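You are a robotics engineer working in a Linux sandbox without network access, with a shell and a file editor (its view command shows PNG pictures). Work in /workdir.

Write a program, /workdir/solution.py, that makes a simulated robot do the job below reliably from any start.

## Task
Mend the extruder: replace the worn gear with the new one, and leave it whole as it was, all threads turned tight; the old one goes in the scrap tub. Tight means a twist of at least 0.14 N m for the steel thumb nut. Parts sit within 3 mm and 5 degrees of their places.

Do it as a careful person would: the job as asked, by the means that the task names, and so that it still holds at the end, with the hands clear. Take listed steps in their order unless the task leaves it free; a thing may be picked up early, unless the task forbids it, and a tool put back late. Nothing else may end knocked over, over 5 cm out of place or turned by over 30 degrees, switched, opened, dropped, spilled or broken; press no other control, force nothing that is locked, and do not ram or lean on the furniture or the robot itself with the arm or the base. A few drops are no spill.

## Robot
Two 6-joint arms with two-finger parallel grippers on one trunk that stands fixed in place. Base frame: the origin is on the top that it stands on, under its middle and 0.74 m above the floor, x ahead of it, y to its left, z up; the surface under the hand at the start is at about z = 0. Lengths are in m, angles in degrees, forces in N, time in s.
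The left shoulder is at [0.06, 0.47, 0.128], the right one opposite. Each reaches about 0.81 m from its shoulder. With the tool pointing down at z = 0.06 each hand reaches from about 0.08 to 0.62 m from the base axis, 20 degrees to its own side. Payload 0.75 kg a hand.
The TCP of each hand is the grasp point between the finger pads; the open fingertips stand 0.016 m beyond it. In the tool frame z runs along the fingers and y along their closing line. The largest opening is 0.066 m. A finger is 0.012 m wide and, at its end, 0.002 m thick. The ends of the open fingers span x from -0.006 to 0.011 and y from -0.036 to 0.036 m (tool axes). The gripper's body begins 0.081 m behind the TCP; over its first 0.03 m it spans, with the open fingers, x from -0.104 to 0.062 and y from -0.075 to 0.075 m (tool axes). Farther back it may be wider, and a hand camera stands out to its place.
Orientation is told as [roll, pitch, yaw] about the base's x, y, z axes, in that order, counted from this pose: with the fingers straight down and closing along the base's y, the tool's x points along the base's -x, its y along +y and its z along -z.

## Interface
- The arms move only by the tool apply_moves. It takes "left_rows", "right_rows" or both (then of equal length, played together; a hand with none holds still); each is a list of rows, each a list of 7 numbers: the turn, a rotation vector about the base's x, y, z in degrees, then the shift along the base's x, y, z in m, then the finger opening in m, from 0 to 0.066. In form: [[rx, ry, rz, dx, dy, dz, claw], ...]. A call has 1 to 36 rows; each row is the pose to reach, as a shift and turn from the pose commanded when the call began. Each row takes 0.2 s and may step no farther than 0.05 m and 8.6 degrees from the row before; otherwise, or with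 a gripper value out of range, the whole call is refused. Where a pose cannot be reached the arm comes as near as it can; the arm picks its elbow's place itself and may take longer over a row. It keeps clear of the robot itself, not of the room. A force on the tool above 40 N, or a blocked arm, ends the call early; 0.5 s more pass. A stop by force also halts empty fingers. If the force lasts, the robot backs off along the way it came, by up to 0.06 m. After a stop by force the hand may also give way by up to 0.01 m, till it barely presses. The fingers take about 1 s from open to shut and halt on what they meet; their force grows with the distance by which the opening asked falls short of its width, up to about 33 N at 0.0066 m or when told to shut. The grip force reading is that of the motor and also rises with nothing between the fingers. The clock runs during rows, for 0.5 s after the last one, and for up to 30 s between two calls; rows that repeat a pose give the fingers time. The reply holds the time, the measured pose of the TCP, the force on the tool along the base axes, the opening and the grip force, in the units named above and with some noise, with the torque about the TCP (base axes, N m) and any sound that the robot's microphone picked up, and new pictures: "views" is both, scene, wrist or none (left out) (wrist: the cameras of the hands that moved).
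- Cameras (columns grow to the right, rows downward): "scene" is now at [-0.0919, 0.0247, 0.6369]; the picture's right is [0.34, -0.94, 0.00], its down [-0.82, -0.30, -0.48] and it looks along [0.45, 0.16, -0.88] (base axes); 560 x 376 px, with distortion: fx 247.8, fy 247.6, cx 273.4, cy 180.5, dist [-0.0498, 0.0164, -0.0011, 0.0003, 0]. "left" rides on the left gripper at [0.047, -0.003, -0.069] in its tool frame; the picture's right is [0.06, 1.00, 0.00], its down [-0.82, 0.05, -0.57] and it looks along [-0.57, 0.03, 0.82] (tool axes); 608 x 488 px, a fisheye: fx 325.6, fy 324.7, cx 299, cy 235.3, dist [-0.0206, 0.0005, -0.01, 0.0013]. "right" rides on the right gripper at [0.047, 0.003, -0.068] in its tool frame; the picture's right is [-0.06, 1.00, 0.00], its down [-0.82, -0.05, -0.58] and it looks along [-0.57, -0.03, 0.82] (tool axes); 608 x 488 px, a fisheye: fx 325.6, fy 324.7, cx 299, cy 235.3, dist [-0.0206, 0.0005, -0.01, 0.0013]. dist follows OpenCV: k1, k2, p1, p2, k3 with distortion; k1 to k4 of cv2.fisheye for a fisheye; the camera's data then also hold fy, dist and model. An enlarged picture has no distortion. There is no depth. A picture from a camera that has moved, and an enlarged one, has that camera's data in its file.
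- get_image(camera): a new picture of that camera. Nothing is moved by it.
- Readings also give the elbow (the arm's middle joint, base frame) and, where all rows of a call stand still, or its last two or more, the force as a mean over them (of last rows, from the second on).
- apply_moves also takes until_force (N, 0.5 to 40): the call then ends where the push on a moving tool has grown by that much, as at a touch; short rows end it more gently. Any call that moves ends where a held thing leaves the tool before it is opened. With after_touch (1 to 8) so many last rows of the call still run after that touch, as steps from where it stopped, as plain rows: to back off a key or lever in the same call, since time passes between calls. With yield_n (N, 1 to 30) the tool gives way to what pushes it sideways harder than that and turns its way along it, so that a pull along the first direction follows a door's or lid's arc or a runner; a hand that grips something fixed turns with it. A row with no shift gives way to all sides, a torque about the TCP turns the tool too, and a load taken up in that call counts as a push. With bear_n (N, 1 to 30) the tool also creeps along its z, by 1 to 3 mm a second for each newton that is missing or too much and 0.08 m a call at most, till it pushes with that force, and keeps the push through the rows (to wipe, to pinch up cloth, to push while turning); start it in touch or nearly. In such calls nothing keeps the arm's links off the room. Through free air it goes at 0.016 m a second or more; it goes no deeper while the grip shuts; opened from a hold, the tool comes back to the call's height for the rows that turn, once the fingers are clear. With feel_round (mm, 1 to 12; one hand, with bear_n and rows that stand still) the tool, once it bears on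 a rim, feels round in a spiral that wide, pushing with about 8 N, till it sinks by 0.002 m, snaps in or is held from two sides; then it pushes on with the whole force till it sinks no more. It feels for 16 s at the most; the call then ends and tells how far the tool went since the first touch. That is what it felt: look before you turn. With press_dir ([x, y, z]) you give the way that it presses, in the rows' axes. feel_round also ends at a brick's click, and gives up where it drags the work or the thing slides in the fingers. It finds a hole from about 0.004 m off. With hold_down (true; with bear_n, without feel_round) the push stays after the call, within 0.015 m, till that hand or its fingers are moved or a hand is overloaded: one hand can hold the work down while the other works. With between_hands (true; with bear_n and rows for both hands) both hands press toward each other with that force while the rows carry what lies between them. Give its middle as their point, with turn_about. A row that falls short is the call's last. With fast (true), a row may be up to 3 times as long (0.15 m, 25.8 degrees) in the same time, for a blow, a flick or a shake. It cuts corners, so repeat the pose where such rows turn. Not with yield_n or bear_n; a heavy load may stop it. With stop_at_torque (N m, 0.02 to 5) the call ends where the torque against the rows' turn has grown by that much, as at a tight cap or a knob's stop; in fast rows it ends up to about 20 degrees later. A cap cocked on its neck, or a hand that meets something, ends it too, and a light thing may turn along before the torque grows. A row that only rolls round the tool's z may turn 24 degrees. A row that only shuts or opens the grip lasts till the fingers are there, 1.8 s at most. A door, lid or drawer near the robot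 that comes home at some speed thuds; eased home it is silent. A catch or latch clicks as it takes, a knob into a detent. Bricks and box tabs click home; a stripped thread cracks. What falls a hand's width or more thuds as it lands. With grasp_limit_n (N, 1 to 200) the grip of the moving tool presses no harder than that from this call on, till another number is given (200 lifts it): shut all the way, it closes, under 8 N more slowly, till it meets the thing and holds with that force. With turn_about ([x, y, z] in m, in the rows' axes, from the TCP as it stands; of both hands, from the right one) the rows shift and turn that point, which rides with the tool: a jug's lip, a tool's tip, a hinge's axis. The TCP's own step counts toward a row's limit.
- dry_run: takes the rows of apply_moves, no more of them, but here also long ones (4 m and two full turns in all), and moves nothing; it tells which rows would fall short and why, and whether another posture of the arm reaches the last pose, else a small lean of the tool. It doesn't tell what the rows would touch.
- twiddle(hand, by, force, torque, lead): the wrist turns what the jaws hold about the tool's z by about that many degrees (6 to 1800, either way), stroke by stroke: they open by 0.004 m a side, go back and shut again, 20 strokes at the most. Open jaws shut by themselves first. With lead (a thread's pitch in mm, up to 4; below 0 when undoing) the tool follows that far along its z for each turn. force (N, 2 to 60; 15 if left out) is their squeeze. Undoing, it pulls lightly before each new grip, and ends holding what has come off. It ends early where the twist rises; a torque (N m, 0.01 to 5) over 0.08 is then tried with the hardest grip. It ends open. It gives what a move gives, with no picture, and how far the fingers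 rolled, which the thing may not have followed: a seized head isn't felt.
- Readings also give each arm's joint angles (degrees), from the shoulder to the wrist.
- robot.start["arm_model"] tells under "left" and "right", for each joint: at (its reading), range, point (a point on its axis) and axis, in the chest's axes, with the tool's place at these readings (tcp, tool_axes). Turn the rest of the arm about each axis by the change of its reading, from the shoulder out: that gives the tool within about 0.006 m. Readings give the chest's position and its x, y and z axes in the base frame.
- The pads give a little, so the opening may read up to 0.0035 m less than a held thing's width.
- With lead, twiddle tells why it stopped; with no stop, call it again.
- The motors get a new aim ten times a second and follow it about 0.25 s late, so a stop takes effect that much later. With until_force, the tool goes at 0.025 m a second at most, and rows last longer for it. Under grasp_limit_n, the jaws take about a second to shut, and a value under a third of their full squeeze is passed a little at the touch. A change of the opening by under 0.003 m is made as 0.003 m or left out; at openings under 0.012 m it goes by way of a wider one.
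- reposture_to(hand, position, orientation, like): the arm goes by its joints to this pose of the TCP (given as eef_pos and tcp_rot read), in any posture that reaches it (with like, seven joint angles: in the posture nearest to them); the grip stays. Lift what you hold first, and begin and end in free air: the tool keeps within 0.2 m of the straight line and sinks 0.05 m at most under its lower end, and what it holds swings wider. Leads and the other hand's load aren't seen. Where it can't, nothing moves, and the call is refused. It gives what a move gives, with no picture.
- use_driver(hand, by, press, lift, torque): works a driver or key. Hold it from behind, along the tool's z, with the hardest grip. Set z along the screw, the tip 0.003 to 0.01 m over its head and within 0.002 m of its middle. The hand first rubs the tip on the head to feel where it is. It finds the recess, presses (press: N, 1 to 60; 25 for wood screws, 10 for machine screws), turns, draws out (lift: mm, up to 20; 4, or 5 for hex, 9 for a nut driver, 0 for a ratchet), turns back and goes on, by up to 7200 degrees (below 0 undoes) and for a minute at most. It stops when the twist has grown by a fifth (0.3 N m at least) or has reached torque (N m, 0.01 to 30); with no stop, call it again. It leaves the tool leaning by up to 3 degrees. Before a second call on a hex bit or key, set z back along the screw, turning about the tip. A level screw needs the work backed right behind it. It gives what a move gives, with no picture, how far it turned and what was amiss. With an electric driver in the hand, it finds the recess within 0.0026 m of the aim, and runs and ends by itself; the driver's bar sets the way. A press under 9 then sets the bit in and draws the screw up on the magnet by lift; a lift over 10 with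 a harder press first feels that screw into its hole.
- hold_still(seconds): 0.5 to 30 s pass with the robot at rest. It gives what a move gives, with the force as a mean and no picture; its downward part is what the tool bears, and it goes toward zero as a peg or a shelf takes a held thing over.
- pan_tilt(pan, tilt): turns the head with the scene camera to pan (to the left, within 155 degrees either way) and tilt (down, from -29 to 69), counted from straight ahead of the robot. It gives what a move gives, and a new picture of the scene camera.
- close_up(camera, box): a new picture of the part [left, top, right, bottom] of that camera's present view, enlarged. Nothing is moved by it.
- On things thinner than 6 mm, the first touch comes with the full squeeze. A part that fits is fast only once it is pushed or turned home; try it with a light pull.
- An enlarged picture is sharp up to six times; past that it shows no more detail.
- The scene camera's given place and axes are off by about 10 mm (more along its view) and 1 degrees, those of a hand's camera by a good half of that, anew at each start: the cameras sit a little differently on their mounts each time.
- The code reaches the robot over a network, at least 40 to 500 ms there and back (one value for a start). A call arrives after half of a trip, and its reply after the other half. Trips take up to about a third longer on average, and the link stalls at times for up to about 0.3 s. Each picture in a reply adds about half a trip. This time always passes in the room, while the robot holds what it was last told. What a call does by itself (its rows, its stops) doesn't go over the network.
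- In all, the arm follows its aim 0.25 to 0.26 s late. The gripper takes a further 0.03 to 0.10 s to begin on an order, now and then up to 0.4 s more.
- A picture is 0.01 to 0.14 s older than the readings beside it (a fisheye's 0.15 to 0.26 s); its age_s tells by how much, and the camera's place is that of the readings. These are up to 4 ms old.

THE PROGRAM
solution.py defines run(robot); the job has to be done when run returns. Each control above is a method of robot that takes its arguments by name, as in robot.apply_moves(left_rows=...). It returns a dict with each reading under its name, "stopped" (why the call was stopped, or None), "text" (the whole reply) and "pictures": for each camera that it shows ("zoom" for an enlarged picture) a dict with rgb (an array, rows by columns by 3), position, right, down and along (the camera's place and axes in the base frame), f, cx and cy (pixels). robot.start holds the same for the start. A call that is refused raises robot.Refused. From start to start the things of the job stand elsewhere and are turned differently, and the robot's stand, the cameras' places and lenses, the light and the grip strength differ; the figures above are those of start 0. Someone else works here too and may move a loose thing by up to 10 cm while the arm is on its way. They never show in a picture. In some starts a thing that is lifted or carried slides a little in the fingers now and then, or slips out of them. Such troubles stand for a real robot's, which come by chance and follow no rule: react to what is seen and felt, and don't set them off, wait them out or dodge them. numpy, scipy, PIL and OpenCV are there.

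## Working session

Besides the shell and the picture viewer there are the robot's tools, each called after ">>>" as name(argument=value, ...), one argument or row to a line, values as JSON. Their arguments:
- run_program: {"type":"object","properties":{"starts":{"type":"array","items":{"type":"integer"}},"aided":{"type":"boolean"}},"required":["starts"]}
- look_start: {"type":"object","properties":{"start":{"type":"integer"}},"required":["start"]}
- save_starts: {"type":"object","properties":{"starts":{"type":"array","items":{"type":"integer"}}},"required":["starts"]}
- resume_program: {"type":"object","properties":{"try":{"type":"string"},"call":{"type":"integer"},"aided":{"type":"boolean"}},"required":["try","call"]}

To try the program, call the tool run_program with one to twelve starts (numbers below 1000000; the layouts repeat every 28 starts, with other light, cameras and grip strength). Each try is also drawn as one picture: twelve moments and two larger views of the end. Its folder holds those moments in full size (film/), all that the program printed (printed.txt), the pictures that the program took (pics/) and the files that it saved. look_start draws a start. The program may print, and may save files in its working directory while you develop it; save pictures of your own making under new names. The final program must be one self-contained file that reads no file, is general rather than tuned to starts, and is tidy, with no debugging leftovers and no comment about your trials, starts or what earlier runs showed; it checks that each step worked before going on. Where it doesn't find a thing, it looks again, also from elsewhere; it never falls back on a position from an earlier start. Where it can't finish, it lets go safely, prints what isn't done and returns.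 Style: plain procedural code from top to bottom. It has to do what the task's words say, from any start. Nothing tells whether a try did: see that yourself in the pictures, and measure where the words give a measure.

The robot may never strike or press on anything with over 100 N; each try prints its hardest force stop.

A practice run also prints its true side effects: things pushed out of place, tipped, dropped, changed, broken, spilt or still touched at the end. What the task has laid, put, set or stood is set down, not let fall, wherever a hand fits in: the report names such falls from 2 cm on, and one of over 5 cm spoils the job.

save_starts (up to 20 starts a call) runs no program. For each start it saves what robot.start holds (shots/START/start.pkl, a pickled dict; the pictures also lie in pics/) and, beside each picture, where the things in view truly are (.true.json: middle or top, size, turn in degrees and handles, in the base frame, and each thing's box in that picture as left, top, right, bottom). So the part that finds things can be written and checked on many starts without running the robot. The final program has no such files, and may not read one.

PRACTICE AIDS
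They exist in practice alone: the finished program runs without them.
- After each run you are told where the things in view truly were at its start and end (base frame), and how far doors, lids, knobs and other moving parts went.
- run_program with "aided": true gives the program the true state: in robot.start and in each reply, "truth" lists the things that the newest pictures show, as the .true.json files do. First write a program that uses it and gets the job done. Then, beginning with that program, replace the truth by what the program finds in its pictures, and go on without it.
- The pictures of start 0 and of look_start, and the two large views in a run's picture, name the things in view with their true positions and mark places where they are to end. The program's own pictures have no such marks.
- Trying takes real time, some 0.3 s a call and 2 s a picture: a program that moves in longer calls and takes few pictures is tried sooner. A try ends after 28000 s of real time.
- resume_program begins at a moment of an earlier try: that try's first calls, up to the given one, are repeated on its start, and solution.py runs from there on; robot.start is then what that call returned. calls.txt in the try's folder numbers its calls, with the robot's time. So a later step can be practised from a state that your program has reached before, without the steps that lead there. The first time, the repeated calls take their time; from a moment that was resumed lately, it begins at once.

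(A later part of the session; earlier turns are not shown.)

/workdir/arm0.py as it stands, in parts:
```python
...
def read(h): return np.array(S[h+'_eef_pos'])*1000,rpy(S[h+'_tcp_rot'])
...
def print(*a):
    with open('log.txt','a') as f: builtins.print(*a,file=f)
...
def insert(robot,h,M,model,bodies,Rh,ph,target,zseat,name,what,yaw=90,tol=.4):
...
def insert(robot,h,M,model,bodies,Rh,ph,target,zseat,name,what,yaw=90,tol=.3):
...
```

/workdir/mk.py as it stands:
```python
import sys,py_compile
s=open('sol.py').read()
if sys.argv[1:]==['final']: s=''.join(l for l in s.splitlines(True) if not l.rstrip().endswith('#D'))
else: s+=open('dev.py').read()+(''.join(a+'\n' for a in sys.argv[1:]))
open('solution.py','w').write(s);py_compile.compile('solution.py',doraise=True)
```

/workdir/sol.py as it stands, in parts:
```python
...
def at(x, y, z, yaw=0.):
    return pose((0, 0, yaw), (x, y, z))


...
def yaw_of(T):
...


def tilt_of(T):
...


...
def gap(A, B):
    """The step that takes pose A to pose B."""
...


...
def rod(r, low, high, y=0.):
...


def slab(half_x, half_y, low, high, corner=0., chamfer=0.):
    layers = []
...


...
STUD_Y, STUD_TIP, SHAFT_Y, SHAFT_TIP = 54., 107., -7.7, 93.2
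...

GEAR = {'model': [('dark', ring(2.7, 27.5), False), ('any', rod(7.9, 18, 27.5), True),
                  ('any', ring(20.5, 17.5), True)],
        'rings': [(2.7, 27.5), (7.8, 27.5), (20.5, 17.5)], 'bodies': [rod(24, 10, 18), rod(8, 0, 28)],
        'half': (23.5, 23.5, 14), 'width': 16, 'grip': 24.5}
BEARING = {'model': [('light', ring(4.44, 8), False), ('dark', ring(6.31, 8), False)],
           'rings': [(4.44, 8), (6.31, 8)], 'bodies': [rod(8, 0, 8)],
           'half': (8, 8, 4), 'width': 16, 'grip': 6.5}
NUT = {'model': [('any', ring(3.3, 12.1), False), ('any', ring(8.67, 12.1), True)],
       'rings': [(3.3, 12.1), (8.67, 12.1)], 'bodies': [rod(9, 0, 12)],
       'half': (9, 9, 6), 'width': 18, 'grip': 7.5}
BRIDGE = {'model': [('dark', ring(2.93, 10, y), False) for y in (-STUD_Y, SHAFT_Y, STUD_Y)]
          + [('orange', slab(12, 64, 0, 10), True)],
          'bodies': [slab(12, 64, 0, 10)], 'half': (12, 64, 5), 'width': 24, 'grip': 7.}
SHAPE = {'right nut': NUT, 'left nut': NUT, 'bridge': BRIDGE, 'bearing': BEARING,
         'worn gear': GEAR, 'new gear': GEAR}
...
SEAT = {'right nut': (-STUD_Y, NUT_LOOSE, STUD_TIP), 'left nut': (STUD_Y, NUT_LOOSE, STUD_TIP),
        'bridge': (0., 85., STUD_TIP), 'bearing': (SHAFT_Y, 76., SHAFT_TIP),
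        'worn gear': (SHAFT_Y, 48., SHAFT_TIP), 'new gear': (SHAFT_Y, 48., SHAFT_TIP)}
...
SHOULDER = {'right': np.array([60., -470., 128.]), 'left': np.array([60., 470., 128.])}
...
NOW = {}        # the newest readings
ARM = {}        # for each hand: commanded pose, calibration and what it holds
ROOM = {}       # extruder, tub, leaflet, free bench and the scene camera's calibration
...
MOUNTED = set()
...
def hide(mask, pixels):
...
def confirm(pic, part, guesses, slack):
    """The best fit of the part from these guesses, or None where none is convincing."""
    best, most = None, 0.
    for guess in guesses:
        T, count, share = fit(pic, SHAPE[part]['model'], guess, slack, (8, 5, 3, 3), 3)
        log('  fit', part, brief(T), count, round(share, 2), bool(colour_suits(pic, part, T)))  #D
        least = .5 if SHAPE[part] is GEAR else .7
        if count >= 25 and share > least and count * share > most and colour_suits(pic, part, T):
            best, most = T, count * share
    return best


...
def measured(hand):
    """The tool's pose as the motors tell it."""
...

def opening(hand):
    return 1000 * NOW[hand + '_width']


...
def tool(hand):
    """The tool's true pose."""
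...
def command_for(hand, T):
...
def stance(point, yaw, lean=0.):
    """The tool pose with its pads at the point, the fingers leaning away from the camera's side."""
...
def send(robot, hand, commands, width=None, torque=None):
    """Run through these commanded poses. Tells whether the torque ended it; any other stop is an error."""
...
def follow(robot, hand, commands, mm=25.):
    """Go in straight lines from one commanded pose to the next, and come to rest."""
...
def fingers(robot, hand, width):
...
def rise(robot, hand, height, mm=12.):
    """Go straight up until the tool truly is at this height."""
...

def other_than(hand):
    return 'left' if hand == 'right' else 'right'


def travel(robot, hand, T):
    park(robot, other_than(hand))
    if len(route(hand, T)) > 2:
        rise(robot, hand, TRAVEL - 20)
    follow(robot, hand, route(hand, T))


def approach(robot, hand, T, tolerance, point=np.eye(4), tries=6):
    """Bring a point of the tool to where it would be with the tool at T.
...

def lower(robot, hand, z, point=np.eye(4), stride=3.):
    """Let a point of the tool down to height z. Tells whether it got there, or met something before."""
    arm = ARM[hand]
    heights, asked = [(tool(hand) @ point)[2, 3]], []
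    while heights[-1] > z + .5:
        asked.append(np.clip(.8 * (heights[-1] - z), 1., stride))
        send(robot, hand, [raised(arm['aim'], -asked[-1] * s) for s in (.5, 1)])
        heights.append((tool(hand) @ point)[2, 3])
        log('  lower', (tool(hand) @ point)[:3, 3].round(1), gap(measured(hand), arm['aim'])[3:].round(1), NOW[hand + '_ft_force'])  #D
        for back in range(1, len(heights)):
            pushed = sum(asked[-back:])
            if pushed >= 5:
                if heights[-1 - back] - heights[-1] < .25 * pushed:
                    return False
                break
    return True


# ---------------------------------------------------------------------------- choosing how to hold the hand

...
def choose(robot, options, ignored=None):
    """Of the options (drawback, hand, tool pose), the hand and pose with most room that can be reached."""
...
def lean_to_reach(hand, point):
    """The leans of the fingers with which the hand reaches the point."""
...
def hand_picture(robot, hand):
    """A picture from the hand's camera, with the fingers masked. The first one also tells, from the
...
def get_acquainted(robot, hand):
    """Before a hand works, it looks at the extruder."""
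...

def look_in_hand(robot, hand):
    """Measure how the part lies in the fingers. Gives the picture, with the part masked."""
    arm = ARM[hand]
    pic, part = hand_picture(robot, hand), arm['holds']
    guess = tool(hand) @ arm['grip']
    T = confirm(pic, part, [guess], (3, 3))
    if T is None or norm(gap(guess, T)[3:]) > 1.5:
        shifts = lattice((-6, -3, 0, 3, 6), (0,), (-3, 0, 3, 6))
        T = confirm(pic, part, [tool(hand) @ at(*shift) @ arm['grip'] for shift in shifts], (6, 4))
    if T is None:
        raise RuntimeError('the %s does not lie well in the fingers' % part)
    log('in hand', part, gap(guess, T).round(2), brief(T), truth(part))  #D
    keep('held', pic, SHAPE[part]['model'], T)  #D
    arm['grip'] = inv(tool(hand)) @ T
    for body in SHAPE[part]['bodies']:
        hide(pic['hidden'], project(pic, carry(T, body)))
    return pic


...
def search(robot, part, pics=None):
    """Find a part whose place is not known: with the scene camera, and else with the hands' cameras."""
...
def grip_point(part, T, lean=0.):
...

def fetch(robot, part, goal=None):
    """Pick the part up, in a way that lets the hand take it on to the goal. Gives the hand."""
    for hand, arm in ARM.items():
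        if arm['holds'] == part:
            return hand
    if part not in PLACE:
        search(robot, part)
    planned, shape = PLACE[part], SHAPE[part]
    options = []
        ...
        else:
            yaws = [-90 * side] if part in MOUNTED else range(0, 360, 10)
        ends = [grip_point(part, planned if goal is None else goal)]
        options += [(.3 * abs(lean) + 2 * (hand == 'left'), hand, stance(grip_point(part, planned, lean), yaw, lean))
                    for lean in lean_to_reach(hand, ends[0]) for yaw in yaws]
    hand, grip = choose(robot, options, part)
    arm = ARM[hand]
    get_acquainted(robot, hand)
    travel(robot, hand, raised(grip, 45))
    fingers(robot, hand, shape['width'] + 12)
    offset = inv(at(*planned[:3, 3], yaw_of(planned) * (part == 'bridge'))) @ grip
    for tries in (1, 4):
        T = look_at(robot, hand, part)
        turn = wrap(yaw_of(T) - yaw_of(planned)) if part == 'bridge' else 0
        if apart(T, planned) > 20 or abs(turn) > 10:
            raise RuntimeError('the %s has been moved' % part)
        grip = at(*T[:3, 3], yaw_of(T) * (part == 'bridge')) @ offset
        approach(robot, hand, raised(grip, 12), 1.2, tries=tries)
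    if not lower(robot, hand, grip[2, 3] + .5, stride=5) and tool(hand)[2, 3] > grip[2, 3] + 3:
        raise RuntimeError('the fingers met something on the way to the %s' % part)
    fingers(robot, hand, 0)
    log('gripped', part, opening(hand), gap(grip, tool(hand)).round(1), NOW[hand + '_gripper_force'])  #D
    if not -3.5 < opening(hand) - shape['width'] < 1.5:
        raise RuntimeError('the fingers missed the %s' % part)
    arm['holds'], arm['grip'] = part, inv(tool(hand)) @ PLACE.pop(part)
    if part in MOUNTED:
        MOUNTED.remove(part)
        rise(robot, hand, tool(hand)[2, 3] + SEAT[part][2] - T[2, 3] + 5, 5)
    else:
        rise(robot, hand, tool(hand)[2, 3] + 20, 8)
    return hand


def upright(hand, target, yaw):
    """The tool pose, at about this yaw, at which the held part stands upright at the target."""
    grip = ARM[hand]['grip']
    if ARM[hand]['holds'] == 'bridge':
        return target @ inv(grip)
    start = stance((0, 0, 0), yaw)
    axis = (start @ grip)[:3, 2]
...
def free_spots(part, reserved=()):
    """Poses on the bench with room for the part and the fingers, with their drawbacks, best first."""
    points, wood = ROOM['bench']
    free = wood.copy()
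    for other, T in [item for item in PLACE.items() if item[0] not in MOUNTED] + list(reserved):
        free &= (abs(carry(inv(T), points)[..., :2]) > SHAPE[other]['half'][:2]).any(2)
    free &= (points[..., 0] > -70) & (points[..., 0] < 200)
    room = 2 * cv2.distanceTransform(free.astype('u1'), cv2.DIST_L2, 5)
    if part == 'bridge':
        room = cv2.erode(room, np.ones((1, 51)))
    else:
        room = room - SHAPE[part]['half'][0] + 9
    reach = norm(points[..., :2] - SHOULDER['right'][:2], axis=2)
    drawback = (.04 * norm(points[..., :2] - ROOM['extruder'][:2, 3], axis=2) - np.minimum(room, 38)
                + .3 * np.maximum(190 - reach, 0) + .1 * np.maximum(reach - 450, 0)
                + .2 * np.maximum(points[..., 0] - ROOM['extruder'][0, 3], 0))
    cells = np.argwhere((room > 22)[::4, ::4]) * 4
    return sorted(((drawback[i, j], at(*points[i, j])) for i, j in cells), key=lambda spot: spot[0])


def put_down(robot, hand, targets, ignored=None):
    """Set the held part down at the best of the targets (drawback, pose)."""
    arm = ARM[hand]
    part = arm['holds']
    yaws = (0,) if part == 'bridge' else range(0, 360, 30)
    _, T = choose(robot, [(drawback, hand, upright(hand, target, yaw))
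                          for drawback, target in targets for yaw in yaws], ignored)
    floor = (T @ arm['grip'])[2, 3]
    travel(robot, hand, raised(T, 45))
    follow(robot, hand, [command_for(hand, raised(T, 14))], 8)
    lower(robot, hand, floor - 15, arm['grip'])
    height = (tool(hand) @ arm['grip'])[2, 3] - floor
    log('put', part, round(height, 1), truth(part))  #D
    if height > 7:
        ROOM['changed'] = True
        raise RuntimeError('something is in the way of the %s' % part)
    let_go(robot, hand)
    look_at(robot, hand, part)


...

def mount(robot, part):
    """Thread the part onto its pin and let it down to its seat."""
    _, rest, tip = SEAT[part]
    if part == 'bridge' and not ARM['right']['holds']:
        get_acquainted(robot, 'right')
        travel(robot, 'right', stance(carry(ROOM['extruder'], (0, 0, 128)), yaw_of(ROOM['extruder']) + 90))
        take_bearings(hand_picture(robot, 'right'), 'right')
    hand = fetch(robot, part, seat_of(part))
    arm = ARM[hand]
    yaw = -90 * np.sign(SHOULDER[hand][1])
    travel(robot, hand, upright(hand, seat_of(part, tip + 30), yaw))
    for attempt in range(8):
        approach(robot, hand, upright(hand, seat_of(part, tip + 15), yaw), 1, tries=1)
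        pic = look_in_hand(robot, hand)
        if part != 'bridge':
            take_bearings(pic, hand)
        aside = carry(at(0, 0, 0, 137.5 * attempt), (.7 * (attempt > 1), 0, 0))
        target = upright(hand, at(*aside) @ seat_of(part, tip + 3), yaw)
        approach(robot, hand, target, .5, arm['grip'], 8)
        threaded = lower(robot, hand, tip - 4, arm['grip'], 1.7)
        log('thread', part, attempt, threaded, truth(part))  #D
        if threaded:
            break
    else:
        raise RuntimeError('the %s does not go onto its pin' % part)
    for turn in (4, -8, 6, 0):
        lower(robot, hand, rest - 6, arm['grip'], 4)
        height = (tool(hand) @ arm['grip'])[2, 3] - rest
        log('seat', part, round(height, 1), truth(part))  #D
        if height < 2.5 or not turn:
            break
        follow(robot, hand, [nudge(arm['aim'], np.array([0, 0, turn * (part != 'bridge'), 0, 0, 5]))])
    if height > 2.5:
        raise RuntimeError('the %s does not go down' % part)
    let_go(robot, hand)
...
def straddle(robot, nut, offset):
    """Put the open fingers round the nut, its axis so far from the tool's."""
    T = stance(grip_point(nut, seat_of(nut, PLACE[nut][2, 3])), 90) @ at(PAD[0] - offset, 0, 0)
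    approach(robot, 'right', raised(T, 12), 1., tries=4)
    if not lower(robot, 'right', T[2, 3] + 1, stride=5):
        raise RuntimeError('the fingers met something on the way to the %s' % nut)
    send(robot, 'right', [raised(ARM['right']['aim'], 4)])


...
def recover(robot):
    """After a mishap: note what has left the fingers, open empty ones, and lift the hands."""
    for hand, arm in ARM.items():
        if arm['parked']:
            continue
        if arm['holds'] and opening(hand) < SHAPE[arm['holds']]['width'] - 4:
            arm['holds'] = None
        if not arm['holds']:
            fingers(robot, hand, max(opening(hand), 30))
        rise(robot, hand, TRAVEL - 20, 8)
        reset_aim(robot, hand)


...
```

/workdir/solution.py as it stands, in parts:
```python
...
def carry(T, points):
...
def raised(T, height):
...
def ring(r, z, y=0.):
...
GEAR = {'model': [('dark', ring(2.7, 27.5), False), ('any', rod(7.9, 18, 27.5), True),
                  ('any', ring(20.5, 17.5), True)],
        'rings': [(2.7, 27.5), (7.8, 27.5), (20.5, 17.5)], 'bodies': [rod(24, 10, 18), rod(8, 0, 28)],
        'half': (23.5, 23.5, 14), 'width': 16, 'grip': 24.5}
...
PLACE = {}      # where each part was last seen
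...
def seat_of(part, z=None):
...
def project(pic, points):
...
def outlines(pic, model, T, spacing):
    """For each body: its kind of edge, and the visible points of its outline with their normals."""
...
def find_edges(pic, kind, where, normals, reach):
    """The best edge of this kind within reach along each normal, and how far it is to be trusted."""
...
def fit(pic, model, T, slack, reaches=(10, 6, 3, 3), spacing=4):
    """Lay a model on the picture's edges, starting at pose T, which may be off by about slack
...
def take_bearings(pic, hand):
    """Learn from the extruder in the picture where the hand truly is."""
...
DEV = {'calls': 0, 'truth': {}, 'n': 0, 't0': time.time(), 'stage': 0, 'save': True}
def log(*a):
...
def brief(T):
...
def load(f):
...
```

View /workdir/tmp/a.png

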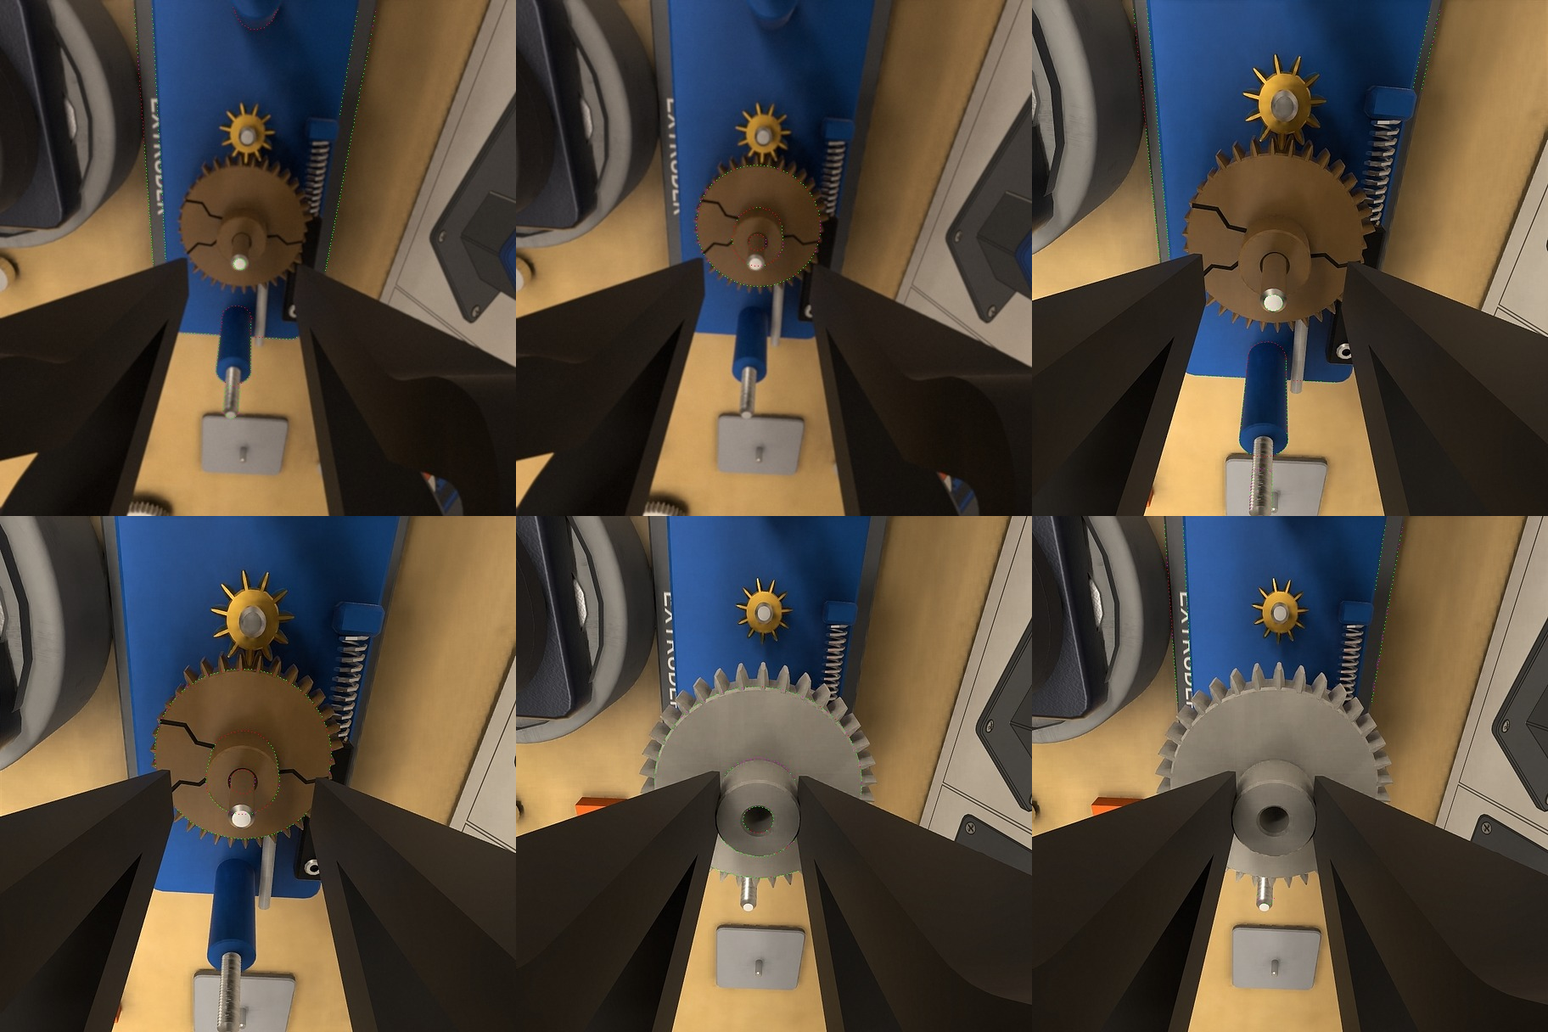

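```bash
cd /workdir && awk '($1>=166 && $1<=182) || ($1>=244 && $1<=250) || ($1>=286 && $1<=294)' runs/023_start28/log.txt | cut -c1-150; grep -E "gripped|put |twist" runs/023_start28/log.txt | cut -c1-130; grep stroke runs/023_start28/log.txt | head -14 | cut -c1-130
```

```text
166 342   lower [ -25.1 -152.     7.8] [-0.8 -0.1  0.3] [-0.5, 1.4, 5.3]
167 343   lower [ -24.8 -152.8    4.6] [-1.1  0.7  0.5] [-1.0, 1.3, 4.1]
168 344   lower [ -24.8 -152.5    1.5] [-1.1  0.4  0.6] [-0.4, 1.5, 3.7]
169 346   lower [ -25.2 -152.    -0. ] [-0.7 -0.1 -0.9] [-1.1, 2.6, 12.0]
170 347   lower [ -25.3 -151.7   -0.5] [-0.6 -0.4 -3.4] [1.5, -1.6, 18.3]
171 348   lower [ -25.1 -150.8   -2.2] [-0.8 -1.2 -4.8] [1.0, -2.1, 19.4]
172 349   lower [ -25.3 -150.2   -3.8] [-0.6 -1.7 -6.2] [1.8, -1.6, 23.4]
173 350   lower [ -25.2 -150.2   -3.8] [-0.7 -1.7 -9.2] [1.3, -3.9, 33.9]
174 350   TEXT ['stopped in row 2 (right hand): the force on the tool passed its limit at 48 N (the readings are from after the stop); the commanded p
174 352 TROUBLE lay_aside left nut stopped in row 2 (right hand): the force on the tool passed its limit at 48 N (the readings are from after the stop
176 358 ==== STAGE lay_aside left nut real 234
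177 358 choose right (-26.3 -150.0 20.0 y90.0 t0.6) roll -15 room 32.5
180 364   lower [ -24.8 -152.6   10.4] [-1.1  0.4  0.7] [-1.5, 1.4, 4.8]
181 365   lower [ -24.7 -152.7    6.9] [-1.2  0.5  1.2] [0.2, 1.5, 4.6]
182 366   lower [ -24.8 -152.4    4.8] [-1.1  0.2  0.3] [-0.9, 1.7, 5.2]
244 468   lower [ -24.9 -200.7    0.8] [-1.1  0.7 -1.8] [0.5, -3.5, 16.2]
245 470   lower [ -25.2 -199.4   -0.6] [-0.8 -0.5 -3.4] [1.6, -0.8, 17.1]
246 471   lower [ -25.5 -199.    -2.2] [-0.5 -0.9 -4.8] [2.0, -2.7, 25.5]
247 472   lower [ -25.5 -198.9   -2.2] [-0.5 -1.  -7.8] [2.4, -5.8, 34.5]
248 472   TEXT ['stopped in row 2 (right hand): the force on the tool passed its limit at 47 N (the readings are from after the stop); the commanded p
248 473 TROUBLE lay_aside bearing stopped in row 2 (right hand): the force on the tool passed its limit at 47 N (the readings are from after the stop)
250 479 ==== STAGE lay_aside bearing real 314
290 549   lower [102.9 247.2  15. ] [ 0.1 -0.1 -0. ] [0.1, -0.4, 5.0]
291 550   lower [102.8 247.   12.8] [ 0.3 -0.  -0.8] [0.8, -0.7, 4.5]
292 551   lower [103.  247.6   9.9] [ 0.1 -0.6 -0.9] [0.4, -2.1, 6.7]
293 552   lower [103.  246.8   9.7] [ 0.1  0.1 -3.7] [-0.5, 3.9, 18.3]
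294 553   lower [103.1 242.9   9.1] [ 0.1  3.4 -6.1] [-2.2, 2.9, 23.4]
294 553 put worn gear 5.1 T(96 244 18 y-89.0 t7)
24 46 twist right nut 60 None False 0.01 -0.09 16.5 T(95 34 101 y-90.0 t0) (95 -74 101 y-31.0 t0)
67 161 gripped right nut 16.6 [-0.4  0.1 -0.1  0.5 -0.5  0.4] 31.9
100 187 put right nut -1.2 T(95 34 101 y-90.0 t0) (-39 -102 6 y-171.0 t0)
116 215 twist left nut 60 None False 0.03 -0.05 16.5 T(95 34 101 y-31.0 t0) (-39 -101 6 y-171.0 t0)
159 327 gripped left nut 16.5 [-0.8  0.2  0.1 -0.4 -0.4  0.5] 32.4
187 372 put left nut -3.9 T(-33 -151 6 y136.0 t1) (-39 -101 6 y-171.0 t0)
205 402 gripped bridge 23.099999999999998 [-0.6  0.  -0.  -0.  -1.  -1.3] 31.8
217 422 put bridge 0.6 T(16 -157 5 y-89.0 t0)
234 450 gripped bearing 14.5 [-0.4  0.  -0.1  0.4 -1.1 -0.2] 32.2
260 493 put bearing -2.3 T(-31 -198 4 y-60.0 t0)
282 533 gripped worn gear 14.4 [ 0.5 -0.2 -0.1  0.  -0.1  0.3] 31.9
294 553 put worn gear 5.1 T(96 244 18 y-89.0 t7)
318 590 gripped new gear 14.9 [ 0.7 -0.  -0.4  0.3  0.4 -0.3] 31.6
33 66   stroke [-0.4 -1.4  1.2] 16.8 -0.03 False T(95 34 101 y-90.0 t0) (95 -74 102 y-91.0 t0)
35 74   stroke [0.5 0.1 0.4] 16.6 -0.05 False T(95 34 101 y-90.0 t0) (95 -74 102 y-154.0 t0)
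37 82   stroke [ 0.6  0.5 -0.2] 16.6 -0.02 False T(95 34 101 y-90.0 t0) (95 -74 103 y142.0 t0)
39 90   stroke [ 0.3 -0.2 -0.6] 16.8 0.0 False T(95 34 101 y-90.0 t0) (95 -74 104 y80.0 t0)
41 98   stroke [ 0.2 -0.2 -0.8] 16.5 -0.05 False T(95 34 101 y-90.0 t0) (95 -74 104 y20.0 t0)
43 107   stroke [ 0.3 -0.2 -0.9] 16.6 -0.06 False T(95 34 101 y-90.0 t0) (95 -74 105 y-41.0 t0)
45 115   stroke [ 0.2 -0.3 -1.1] 16.6 -0.04 False T(95 34 101 y-90.0 t0) (95 -74 106 y-107.0 t0)
47 123   stroke [-0.3  0.1 -1. ] 16.5 -0.02 False T(95 34 101 y-90.0 t0) (95 -74 106 y-170.0 t1)
49 132   stroke [ 0.5  0.6 -0.3] 16.8 0.0 False T(95 34 101 y-90.0 t0) (95 -74 106 y129.0 t1)
125 233   stroke [-0.3 -0.6  2.5] 16.6 -0.01 False T(95 34 102 y-90.0 t0) (-39 -101 6 y-171.0 t0)
127 241   stroke [-0.3 -0.6  0.8] 16.6 -0.04 False T(95 34 102 y-154.0 t0) (-39 -101 6 y-171.0 t0)
129 249   stroke [-0.1 -0.2  0.5] 16.5 0.0 False T(95 34 103 y145.0 t0) (-39 -101 6 y-171.0 t0)
131 258   stroke [ 0.1  0.1 -0.2] 16.8 -0.07 False T(95 34 104 y83.0 t0) (-39 -101 6 y-171.0 t0)
133 266   stroke [ 0.2  0.1 -0.8] 16.5 -0.01 False T(95 34 104 y21.0 t0) (-39 -101 6 y-171.0 t0)
```

```bash
cd /workdir && cat > tmp/t.py <<'EOF'
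import sys; sys.path.insert(0,'/workdir')
from solution import *
from scipy.optimize import least_squares
DEV['stdout']=True; DEV['save']=False
ims=[]
for f in ['023_start35/k0250_left','023_start35/k0252_left','023_start28/k0274_left','023_start28/k0276_left']:
    pic=load('runs/'+f+'.pkl'); take_bearings(pic,'left')
    T=seat_of('worn gear')
    G=fit(pic,GEAR['model'],raised(T,3),(.5,2),(8,5,3,3),3)[0]
    for kind,r,z in (('any',20.5,17.5),('any',7.8,27.5),('dark',2.7,27.5)):
        m=[(kind,ring(r,z),False)]
        for kind,points,normals,where in outlines(pic,m,G,2):
            e,tr=find_edges(pic,kind,where,normals,3)
            a=np.arctan2(points[:,1],points[:,0])
            def res(p): 
                P=np.column_stack([p[0]*np.cos(a),p[0]*np.sin(a),np.full(len(a),p[1])])
                return ((e-project(pic,carry(T,P)))*normals).sum(1)*tr
            o=least_squares(res,[r,z+2],loss='cauchy',f_scale=.6)
            print(f,r,z,o.x.round(2),np.median(abs(o.fun)).round(2),round(tr.mean(),2))
    c=project(pic,carry(T,(0,0,22))).astype(int)
    ims.append(cv2.resize(pic['rgb'][c[1]-125:c[1]+125,c[0]-125:c[0]+125],None,fx=3,fy=3,interpolation=cv2.INTER_CUBIC).clip(0,255).astype('u1'))
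pic=load('runs/023_start28/k0312_left.pkl'); c=project(pic,carry(PLACE['new gear'],(0,0,20))).astype(int)
new=cv2.resize(pic['rgb'][c[1]-125:c[1]+125,c[0]-125:c[0]+125],None,fx=3,fy=3,interpolation=cv2.INTER_CUBIC).clip(0,255).astype('u1')
cv2.imwrite('tmp/a.png',np.hstack([ims[3],new])[...,::-1])
EOF
python3 tmp/t.py
```

```text
bearings left 250 0.8 change [-0.47 -0.02 -0.06 -1.1   0.91 -0.56]
023_start35/k0250_left 20.5 17.5 [20.99 18.29] 0.51 0.83
023_start35/k0250_left 7.8 27.5 [ 7.94 28.13] 0.21 0.52
023_start35/k0250_left 2.7 27.5 [ 3.44 28.69] 0.0 0.15
bearings left 256 0.78 change [-0.05  0.04 -0.15 -0.26  0.08  0.09]
023_start35/k0252_left 20.5 17.5 [21.04 18.18] 0.39 0.79
023_start35/k0252_left 7.8 27.5 [ 7.95 27.88] 0.25 0.52
023_start35/k0252_left 2.7 27.5 [ 3.42 28.62] 0.0 0.14
bearings left 232 0.75 change [-0.25 -0.01  0.09 -0.77 -0.04  0.56]
023_start28/k0274_left 20.5 17.5 [20.89 18.41] 0.22 0.89
023_start28/k0274_left 7.8 27.5 [ 7.83 27.89] 0.26 0.85
023_start28/k0274_left 2.7 27.5 [ 3.25 29.39] 0.0 0.3
bearings left 214 0.76 change [-0.08 -0.18  0.06 -0.05  0.24  0.12]
023_start28/k0276_left 20.5 17.5 [21.   18.16] 0.29 0.85
023_start28/k0276_left 7.8 27.5 [ 7.99 28.22] 0.14 0.81
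023_start28/k0276_left 2.7 27.5 [ 3.26 28.73] 0.0 0.28
```

View /workdir/tmp/a.png

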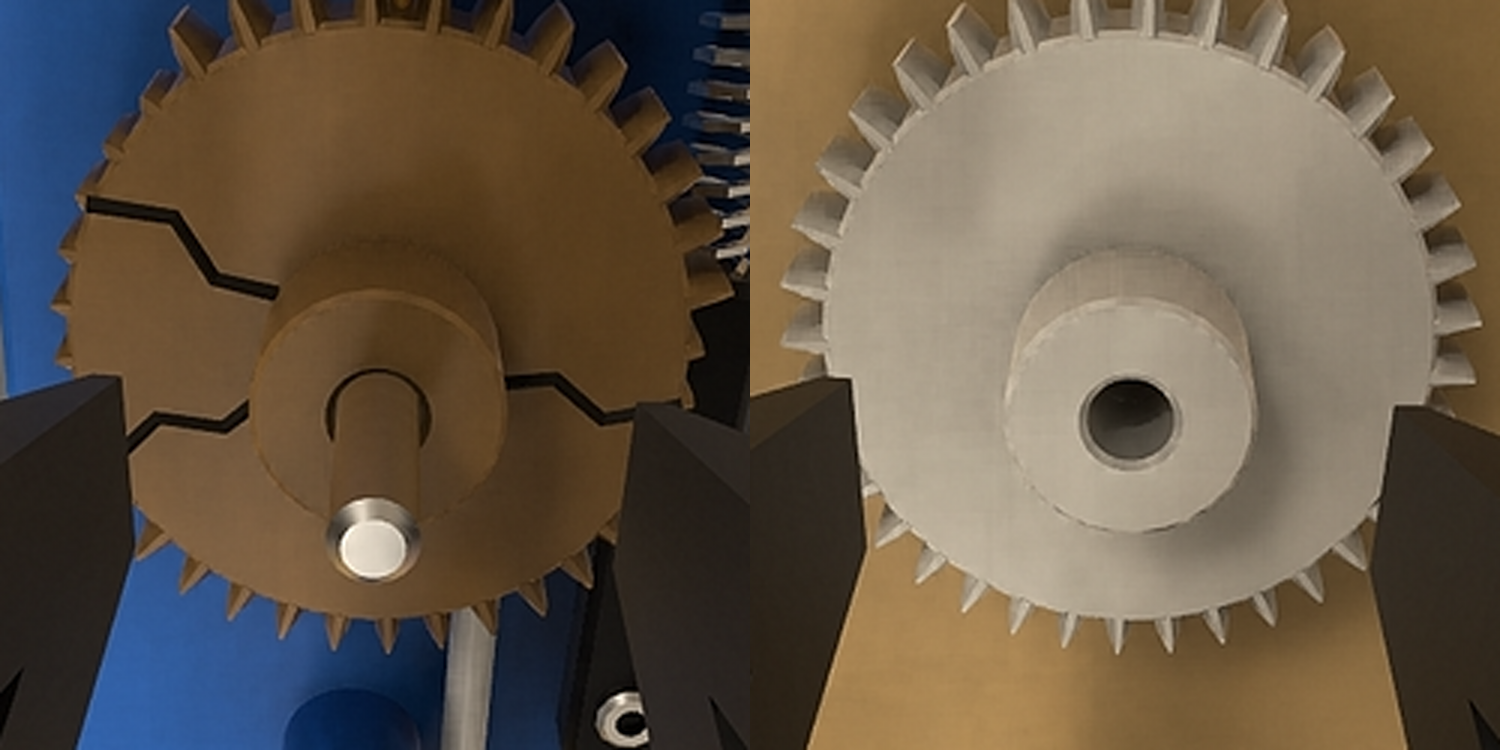

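```bash
cd /workdir && sed -i "s/('any', rod(7.9, 18, 27.5), True)/('any', rod(7.95, 18, 27.5), True)/; s/('any', ring(20.5, 17.5), True)/('any', ring(20.9, 17.5), True)/; s/(7.8, 27.5), (20.5, 17.5)/(7.9, 27.5), (20.9, 17.5)/" sol.py && python3 mk.py && cat > tmp/t.py <<'EOF'
import sys,glob; sys.path.insert(0,'/workdir')
from solution import *
import solution as S
DEV['stdout']=True; DEV['save']=False
for f in ['023_start28/k0310_left','023_start28/k0312_left','023_start28/k0298_left','023_start28/k0323_left','023_start28/k0333_left']:
    pic=load('runs/'+f+'.pkl')
    G=PLACE['new gear'] if 'new gear' in PLACE else tool('left')@ARM['left']['grip']
    if '298' in f: G=at(103.3,246.4,6)
    T,c,s=fit(pic,GEAR['model'],G,(3,5),(8,5,3,3),3); print(f,brief(T),c,round(s,2))
DEV['stdout']=False; S.log=lambda *a:None
ims=[]
for f in sorted(glob.glob('runs/023_start*/k*_bearings.jpg')):
    g=glob.glob(f.replace('bearings.jpg','[lr]*.pkl'))[0]; pic=load(g); hand=g.split('_')[-1][:-4]
    if ARM[hand]['holds'] or not ARM[hand]['sighted']: continue
    take_bearings(pic,hand)
    out=[]
    for name,y,m in (('R',-54,np.vstack([ring(1.5, STUD_TIP, -54), rod(2.53, 96, 105.5, -54)])),('L',54,np.vstack([ring(1.5, STUD_TIP, 54), rod(2.53, 96, 105.5, 54)])),('S',SHAFT_Y,ring(1.7,SHAFT_TIP,SHAFT_Y))):
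        if name=='S' and 'bridge' in MOUNTED or name=='R' and 'right nut' in MOUNTED or name=='L' and 'left nut' in MOUNTED: continue
        z=SHAFT_TIP if name=='S' else STUD_TIP
        P=ROOM['extruder']@at(0,y,z)
        T,c,s=fit(pic,[('any',m-[0,y,z],False)],P,(.01,.7),(5,3,3),2)
        if c<10: continue
        u=project(pic,T[:3,3]); ray=T[:3,3]-pic['eye'][:3,3]; q=T[:3,3]+ray*(P[2,3]-T[2,3])/ray[2]
        out.append('%s %s n%d %.2f'%(name,(q-P[:3,3])[:2].round(2),c,s))
    if out: print(g[9:],out)
EOF
python3 tmp/t.py
```

```text
023_start28/k0310_left (15.2 125.3 1.5 y-0.2 t0.1) 263 0.93
023_start28/k0312_left (15.4 125.4 1.6 y0.7 t0.1) 270 0.89
023_start28/k0298_left (103.4 245.8 7.3 y-0.2 t0.7) 227 0.82
023_start28/k0323_left (101.2 -27.7 109.8 y-8.1 t1.0) 223 0.84
023_start28/k0333_left (101.1 -28.2 108.0 y-7.1 t1.3) 221 0.83
start28/k0196_right.pkl ['R [-0.06  0.03] n39 1.00', 'L [ 0.04 -0.01] n36 0.86']
start28/k0198_right.pkl ['R [-0.11  0.05] n29 1.00', 'L [0.05 0.  ] n45 0.87']
start28/k0226_right.pkl ['R [-0.07  0.  ] n49 0.96', 'L [-0.    0.21] n38 0.86', 'S [-0.01  0.14] n19 0.95']
start28/k0228_right.pkl ['R [-0.04  0.  ] n57 0.83', 'L [-0.03  0.42] n49 0.88', 'S [0.   0.14] n16 0.67']
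start28/k0274_left.pkl ['R [-0.   -0.17] n50 0.85', 'S [-0.03 -0.  ] n26 1.00']
start28/k0276_left.pkl ['R [ 0.24 -1.56] n40 0.77', 'S [-0.06  0.  ] n32 1.00']
start35/k0188_right.pkl ['R [-0.03 -0.01] n42 0.89', 'L [0.08 0.  ] n35 0.83']
start35/k0190_right.pkl ['R [-0.04 -0.  ] n64 1.00', 'L [0.04 0.  ] n43 0.84']
start35/k0215_right.pkl ['R [-0.05 -0.05] n48 1.00', 'L [-0.03  0.22] n42 0.95', 'S [-0.03  0.1 ] n19 1.00']
start35/k0217_right.pkl ['R [-0.04 -0.03] n64 1.00', 'L [-0.01  0.54] n48 0.87', 'S [-0.06  0.13] n16 0.70']
start35/k0250_left.pkl ['R [-0.03 -0.2 ] n42 0.88', 'S [-0.08 -0.01] n21 1.00']
start35/k0252_left.pkl ['R [-0.04 -0.26] n40 0.69', 'S [-0.06 -0.01] n24 1.00']
```

```bash
cd /workdir && python3 - <<'EOF'
s=open('sol.py').read()
def rep(a,b,n=1):
    global s
    assert s.count(a)==n,(s.count(a),a)
    s=s.replace(a,b)
rep("ring(20.9, 17.5), True","ring(21, 17.8), True")
rep("(20.9, 17.5)]","(21, 17.8)]")
a=s.index('def lower(robot'); b=s.index('# ---------------------------------------------------------------------------- choosing how')
s=s[:a]+'''def lower(robot, hand, z, point=np.eye(4), stride=3., beyond=0., push=7.):
    """Let a point of the tool down to height z, and in short steps so far beyond.
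    Tells whether it met something: the force grew by push, or the tool stopped following."""
    arm = ARM[hand]
    heights, forces, asked = [(tool(hand) @ point)[2, 3]], [], []
    while heights[-1] > z - beyond + .5:
        asked.append(np.clip(.8 * (heights[-1] - z), min(stride, 1.5), stride))
        send(robot, hand, [raised(arm['aim'], -asked[-1] * s) for s in (.5, 1)])
        heights.append((tool(hand) @ point)[2, 3])
        forces.append(NOW[hand + '_ft_force'][2])
        log('  lower', (tool(hand) @ point)[:3, 3].round(1), gap(measured(hand), arm['aim'])[3:].round(1), NOW[hand + '_ft_force'])  #D
        back = np.searchsorted(np.cumsum(asked[::-1]), 5) + 1
        stalled = back <= len(asked) and heights[-1 - back] - heights[-1] < .25 * sum(asked[-back:])
        if stalled or forces[-1] > max(np.median(forces[:3]), 3) + push:
            return True
    return False


'''+s[b:]
rep('''    if not lower(robot, hand, grip[2, 3] + .5, stride=5) and tool(hand)[2, 3] > grip[2, 3] + 3:''',
'''    if lower(robot, hand, grip[2, 3] + .5, stride=5) and tool(hand)[2, 3] > grip[2, 3] + 3:''')
rep('''    if not lower(robot, 'right', T[2, 3] + 1, stride=5):''','''    if lower(robot, 'right', T[2, 3] + 1, stride=5):''')
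rep('''    travel(robot, hand, raised(T, 45))
    follow(robot, hand, [command_for(hand, raised(T, 14))], 8)
    lower(robot, hand, floor - 15, arm['grip'])
''','''    travel(robot, hand, raised(T, 40))
    lower(robot, hand, floor + 1, arm['grip'], 6, 12)
''')
rep('''        threaded = lower(robot, hand, tip - 4, arm['grip'], 1.7)''','''        threaded = not lower(robot, hand, tip - 4, arm['grip'], 1.5, push=14)''')
rep('''        lower(robot, hand, rest - 6, arm['grip'], 4)''','''        lower(robot, hand, rest + 1, arm['grip'], 4, 6, 10)''')
rep('''    if part == 'bridge' and not ARM['right']['holds']:
        get_acquainted(robot, 'right')
        travel(robot, 'right', stance(carry(ROOM['extruder'], (0, 0, 128)), yaw_of(ROOM['extruder']) + 90))
        take_bearings(hand_picture(robot, 'right'), 'right')
    hand = fetch(robot, part, seat_of(part))
    arm = ARM[hand]
    yaw = -90 * np.sign(SHOULDER[hand][1])
''','''    hand = holder_of(part)
    if hand is None:
        hand, grip = plan_grip(robot, part, seat_of(part))
        sight_pin(robot, hand, part, np.copysign(tilt_of(grip), -grip[2, 0]))
        pick_up(robot, hand, part, grip)
    arm, yaw = ARM[hand], facing(hand)
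''')
rep('''        pic = look_in_hand(robot, hand)
        if part != 'bridge':
            take_bearings(pic, hand)
''','''        look_in_hand(robot, hand)
''')
rep('''def mount(robot, part):
''','''def sight_pin(robot, hand, part, lean):
    """A held part hides its pin. So the empty hand first takes its bearings from where it will be."""
    get_acquainted(robot, hand)
    T = stance(grip_point(part, seat_of(part, SEAT[part][2] + 12)), facing(hand), lean)
    travel(robot, hand, raised(T, 20))
    fingers(robot, hand, 40)
    approach(robot, hand, T, 1, tries=1)
    take_bearings(hand_picture(robot, hand), hand)


def mount(robot, part):
''')
rep('''    """Measure how the part lies in the fingers. Gives the picture, with the part masked."""''','''    """Measure how the part lies in the fingers."""''')
rep('''    for body in SHAPE[part]['bodies']:
        hide(pic['hidden'], project(pic, carry(T, body)))
    return pic
''','')
rep(''' 'bodies': [rod(24, 10, 18), rod(8, 0, 28)],
        'half': (23.5''','''
        'half': (23.5''')
rep(''' 'bodies': [rod(8, 0, 8)],
           'half\'''',''' 'half\'''')
rep(''' 'bodies': [rod(9, 0, 12)],
       'half\'''',''' 'half\'''')
rep("""'bodies': [slab(12, 64, 0, 10)], ""","")
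a=s.index('def fetch(robot'); b=s.index("    travel(robot, hand, raised(grip, 45))\n    fingers(robot, hand, shape['width'] + 12)")
s=s[:a]+'''def holder_of(part):
    return next((hand for hand in ARM if ARM[hand]['holds'] == part), None)


def plan_grip(robot, part, goal=None):
    """The hand and tool pose to pick the part up with, such that the hand can take it on to the goal."""
    if part not in PLACE:
        search(robot, part)
    T, options = PLACE[part], []
    for hand in ARM:
        if part == 'bridge':
            yaws = [yaw_of(T) + facing(hand)]
        else:
            yaws = [facing(hand)] if part in MOUNTED else range(0, 360, 10)
        options += [(.3 * abs(lean) + 2 * (hand == 'left'), hand, stance(grip_point(part, T, lean), yaw, lean))
                    for lean in lean_to_reach(hand, grip_point(part, T if goal is None else goal))
                    for yaw in yaws]
    return choose(robot, options, part)


def pick_up(robot, hand, part, grip):
    arm, planned, shape = ARM[hand], PLACE[part], SHAPE[part]
    get_acquainted(robot, hand)
'''+s[b:]
rep('''        rise(robot, hand, tool(hand)[2, 3] + 20, 8)
    return hand
''','''        rise(robot, hand, tool(hand)[2, 3] + 20, 8)


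def fetch(robot, part, goal=None):
    """Gives the hand that holds the part."""
    if holder_of(part) is None:
        hand, grip = plan_grip(robot, part, goal)
        pick_up(robot, hand, part, grip)
    return holder_of(part)
''')
rep('''def other_than(hand):
    return 'left' if hand == 'right' else 'right'


''','')
rep('''def opening(hand):''','''def other_than(hand):
    return 'left' if hand == 'right' else 'right'


def facing(hand):
    """The yaw at which the hand's camera looks along the extruder, from its own side."""
    return 90 if hand == 'right' else -90


def opening(hand):''')
rep("least = .5 if SHAPE[part] is GEAR else .7","least = {'worn gear': .4, 'new gear': .5}.get(part, .7)")
rep('''                + .2 * np.maximum(points[..., 0] - ROOM['extruder'][0, 3], 0))''','''                + .2 * np.maximum(points[..., 0] - ROOM['extruder'][0, 3], 0)
                + .3 * np.maximum(140 - norm(points[..., :2], axis=2), 0))''')
rep('''        if arm['holds'] and opening(hand) <''','''        fingers(robot, hand, arm['width'])
        if arm['holds'] and opening(hand) <''')
open('sol.py','w').write(s)
EOF
python3 mk.py && python3 -c "
from solution import *
for l in (10,-10):
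    g=stance((0,0,0),37,l); print(np.copysign(tilt_of(g), -g[2,0]))"
```

```text
9.999999999999902
-9.999999999999975
```

>>> run_program(
  starts=[35,28],
  aided=true,
)

```text
start 35: the program ran to its end; ended at 622 s after 353 calls; force stops 0; side effects: ex gear is still touched; picture: runs/024_start35/film.png
truly, at the start (base frame, m): new gear middle [0.027, -0.296, 0.014], turned 119.0 degrees; gear bridge middle [0.095, -0.02, 0.09], turned -90.0 degrees; steel thumb nut middle [0.095, 0.034, 0.101], turned -90.0 degrees; steel thumb nut middle [0.095, -0.074, 0.101], turned -90.0 degrees; worn gear middle [0.095, -0.028, 0.062], turned -90.0 degrees; scrap tub top [0.095, 0.25, 0.004], turned -90.0 degrees
truly, at the end (base frame, m): new gear middle [0.142, -0.306, 0.321], turned 102.0 degrees; gear bearing middle [-0.039, -0.181, 0.004], turned -60.0 degrees; gear bridge middle [0.009, -0.139, 0.005], turned -90.0 degrees; steel thumb nut middle [-0.038, -0.131, 0.006], turned 157.0 degrees; steel thumb nut middle [0.057, -0.156, 0.006], turned -139.0 degrees; worn gear middle [0.097, 0.249, 0.018], turned -92.0 degrees; scrap tub top [0.095, 0.25, 0.004], turned -90.0 degrees; scrap tub middle [0.095, 0.25, 0.015], turned -90.0 degrees; gear holder middle [0.105, -0.21, 0.009], turned -90.0 degrees; leaflet middle [0.255, -0.026, 0.142], turned -94.0 degrees
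Stopped: the new gear does not lie well in the fingers. Not done: mount the new gear, mount the bearing, mount the bridge, screw down the right nut, screw down the left nut.

start 28: the program ran to its end; ended at 2606 s after 1255 calls; force stops 0; side effects: none; picture: runs/024_start28/film.png
truly, at the start (base frame, m): new gear middle [0.009, 0.126, 0.014], turned -104.0 degrees; gear bridge middle [0.095, -0.02, 0.09], turned -90.0 degrees; steel thumb nut middle [0.095, 0.034, 0.101], turned -90.0 degrees; steel thumb nut middle [0.095, -0.074, 0.101], turned -90.0 degrees; worn gear middle [0.095, -0.028, 0.062], turned -90.0 degrees; scrap tub top [0.095, 0.25, 0.004], turned -90.0 degrees; leaflet middle [0.265, -0.016, 0.142], turned -89.0 degrees; scrap tub middle [0.095, 0.25, 0.015], turned -90.0 degrees
truly, at the end (base frame, m): new gear middle [0.095, -0.028, 0.062], turned -112.0 degrees; gear bridge middle [0.095, -0.019, 0.09], turned -90.0 degrees; steel thumb nut middle [0.04, -0.264, 0.006], turned 79.0 degrees; steel thumb nut middle [0.095, -0.074, 0.101], turned 79.0 degrees; worn gear middle [0.096, 0.247, 0.018], turned -90.0 degrees; scrap tub top [0.095, 0.25, 0.004], turned -90.0 degrees; scrap tub middle [0.095, 0.25, 0.015], turned -90.0 degrees; gear holder middle [0.105, -0.21, 0.009], turned -90.0 degrees; leaflet middle [0.265, -0.016, 0.142], turned -89.0 degrees
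Stopped: the right nut does not get tight. Not done: screw down the right nut, screw down the left nut.
```

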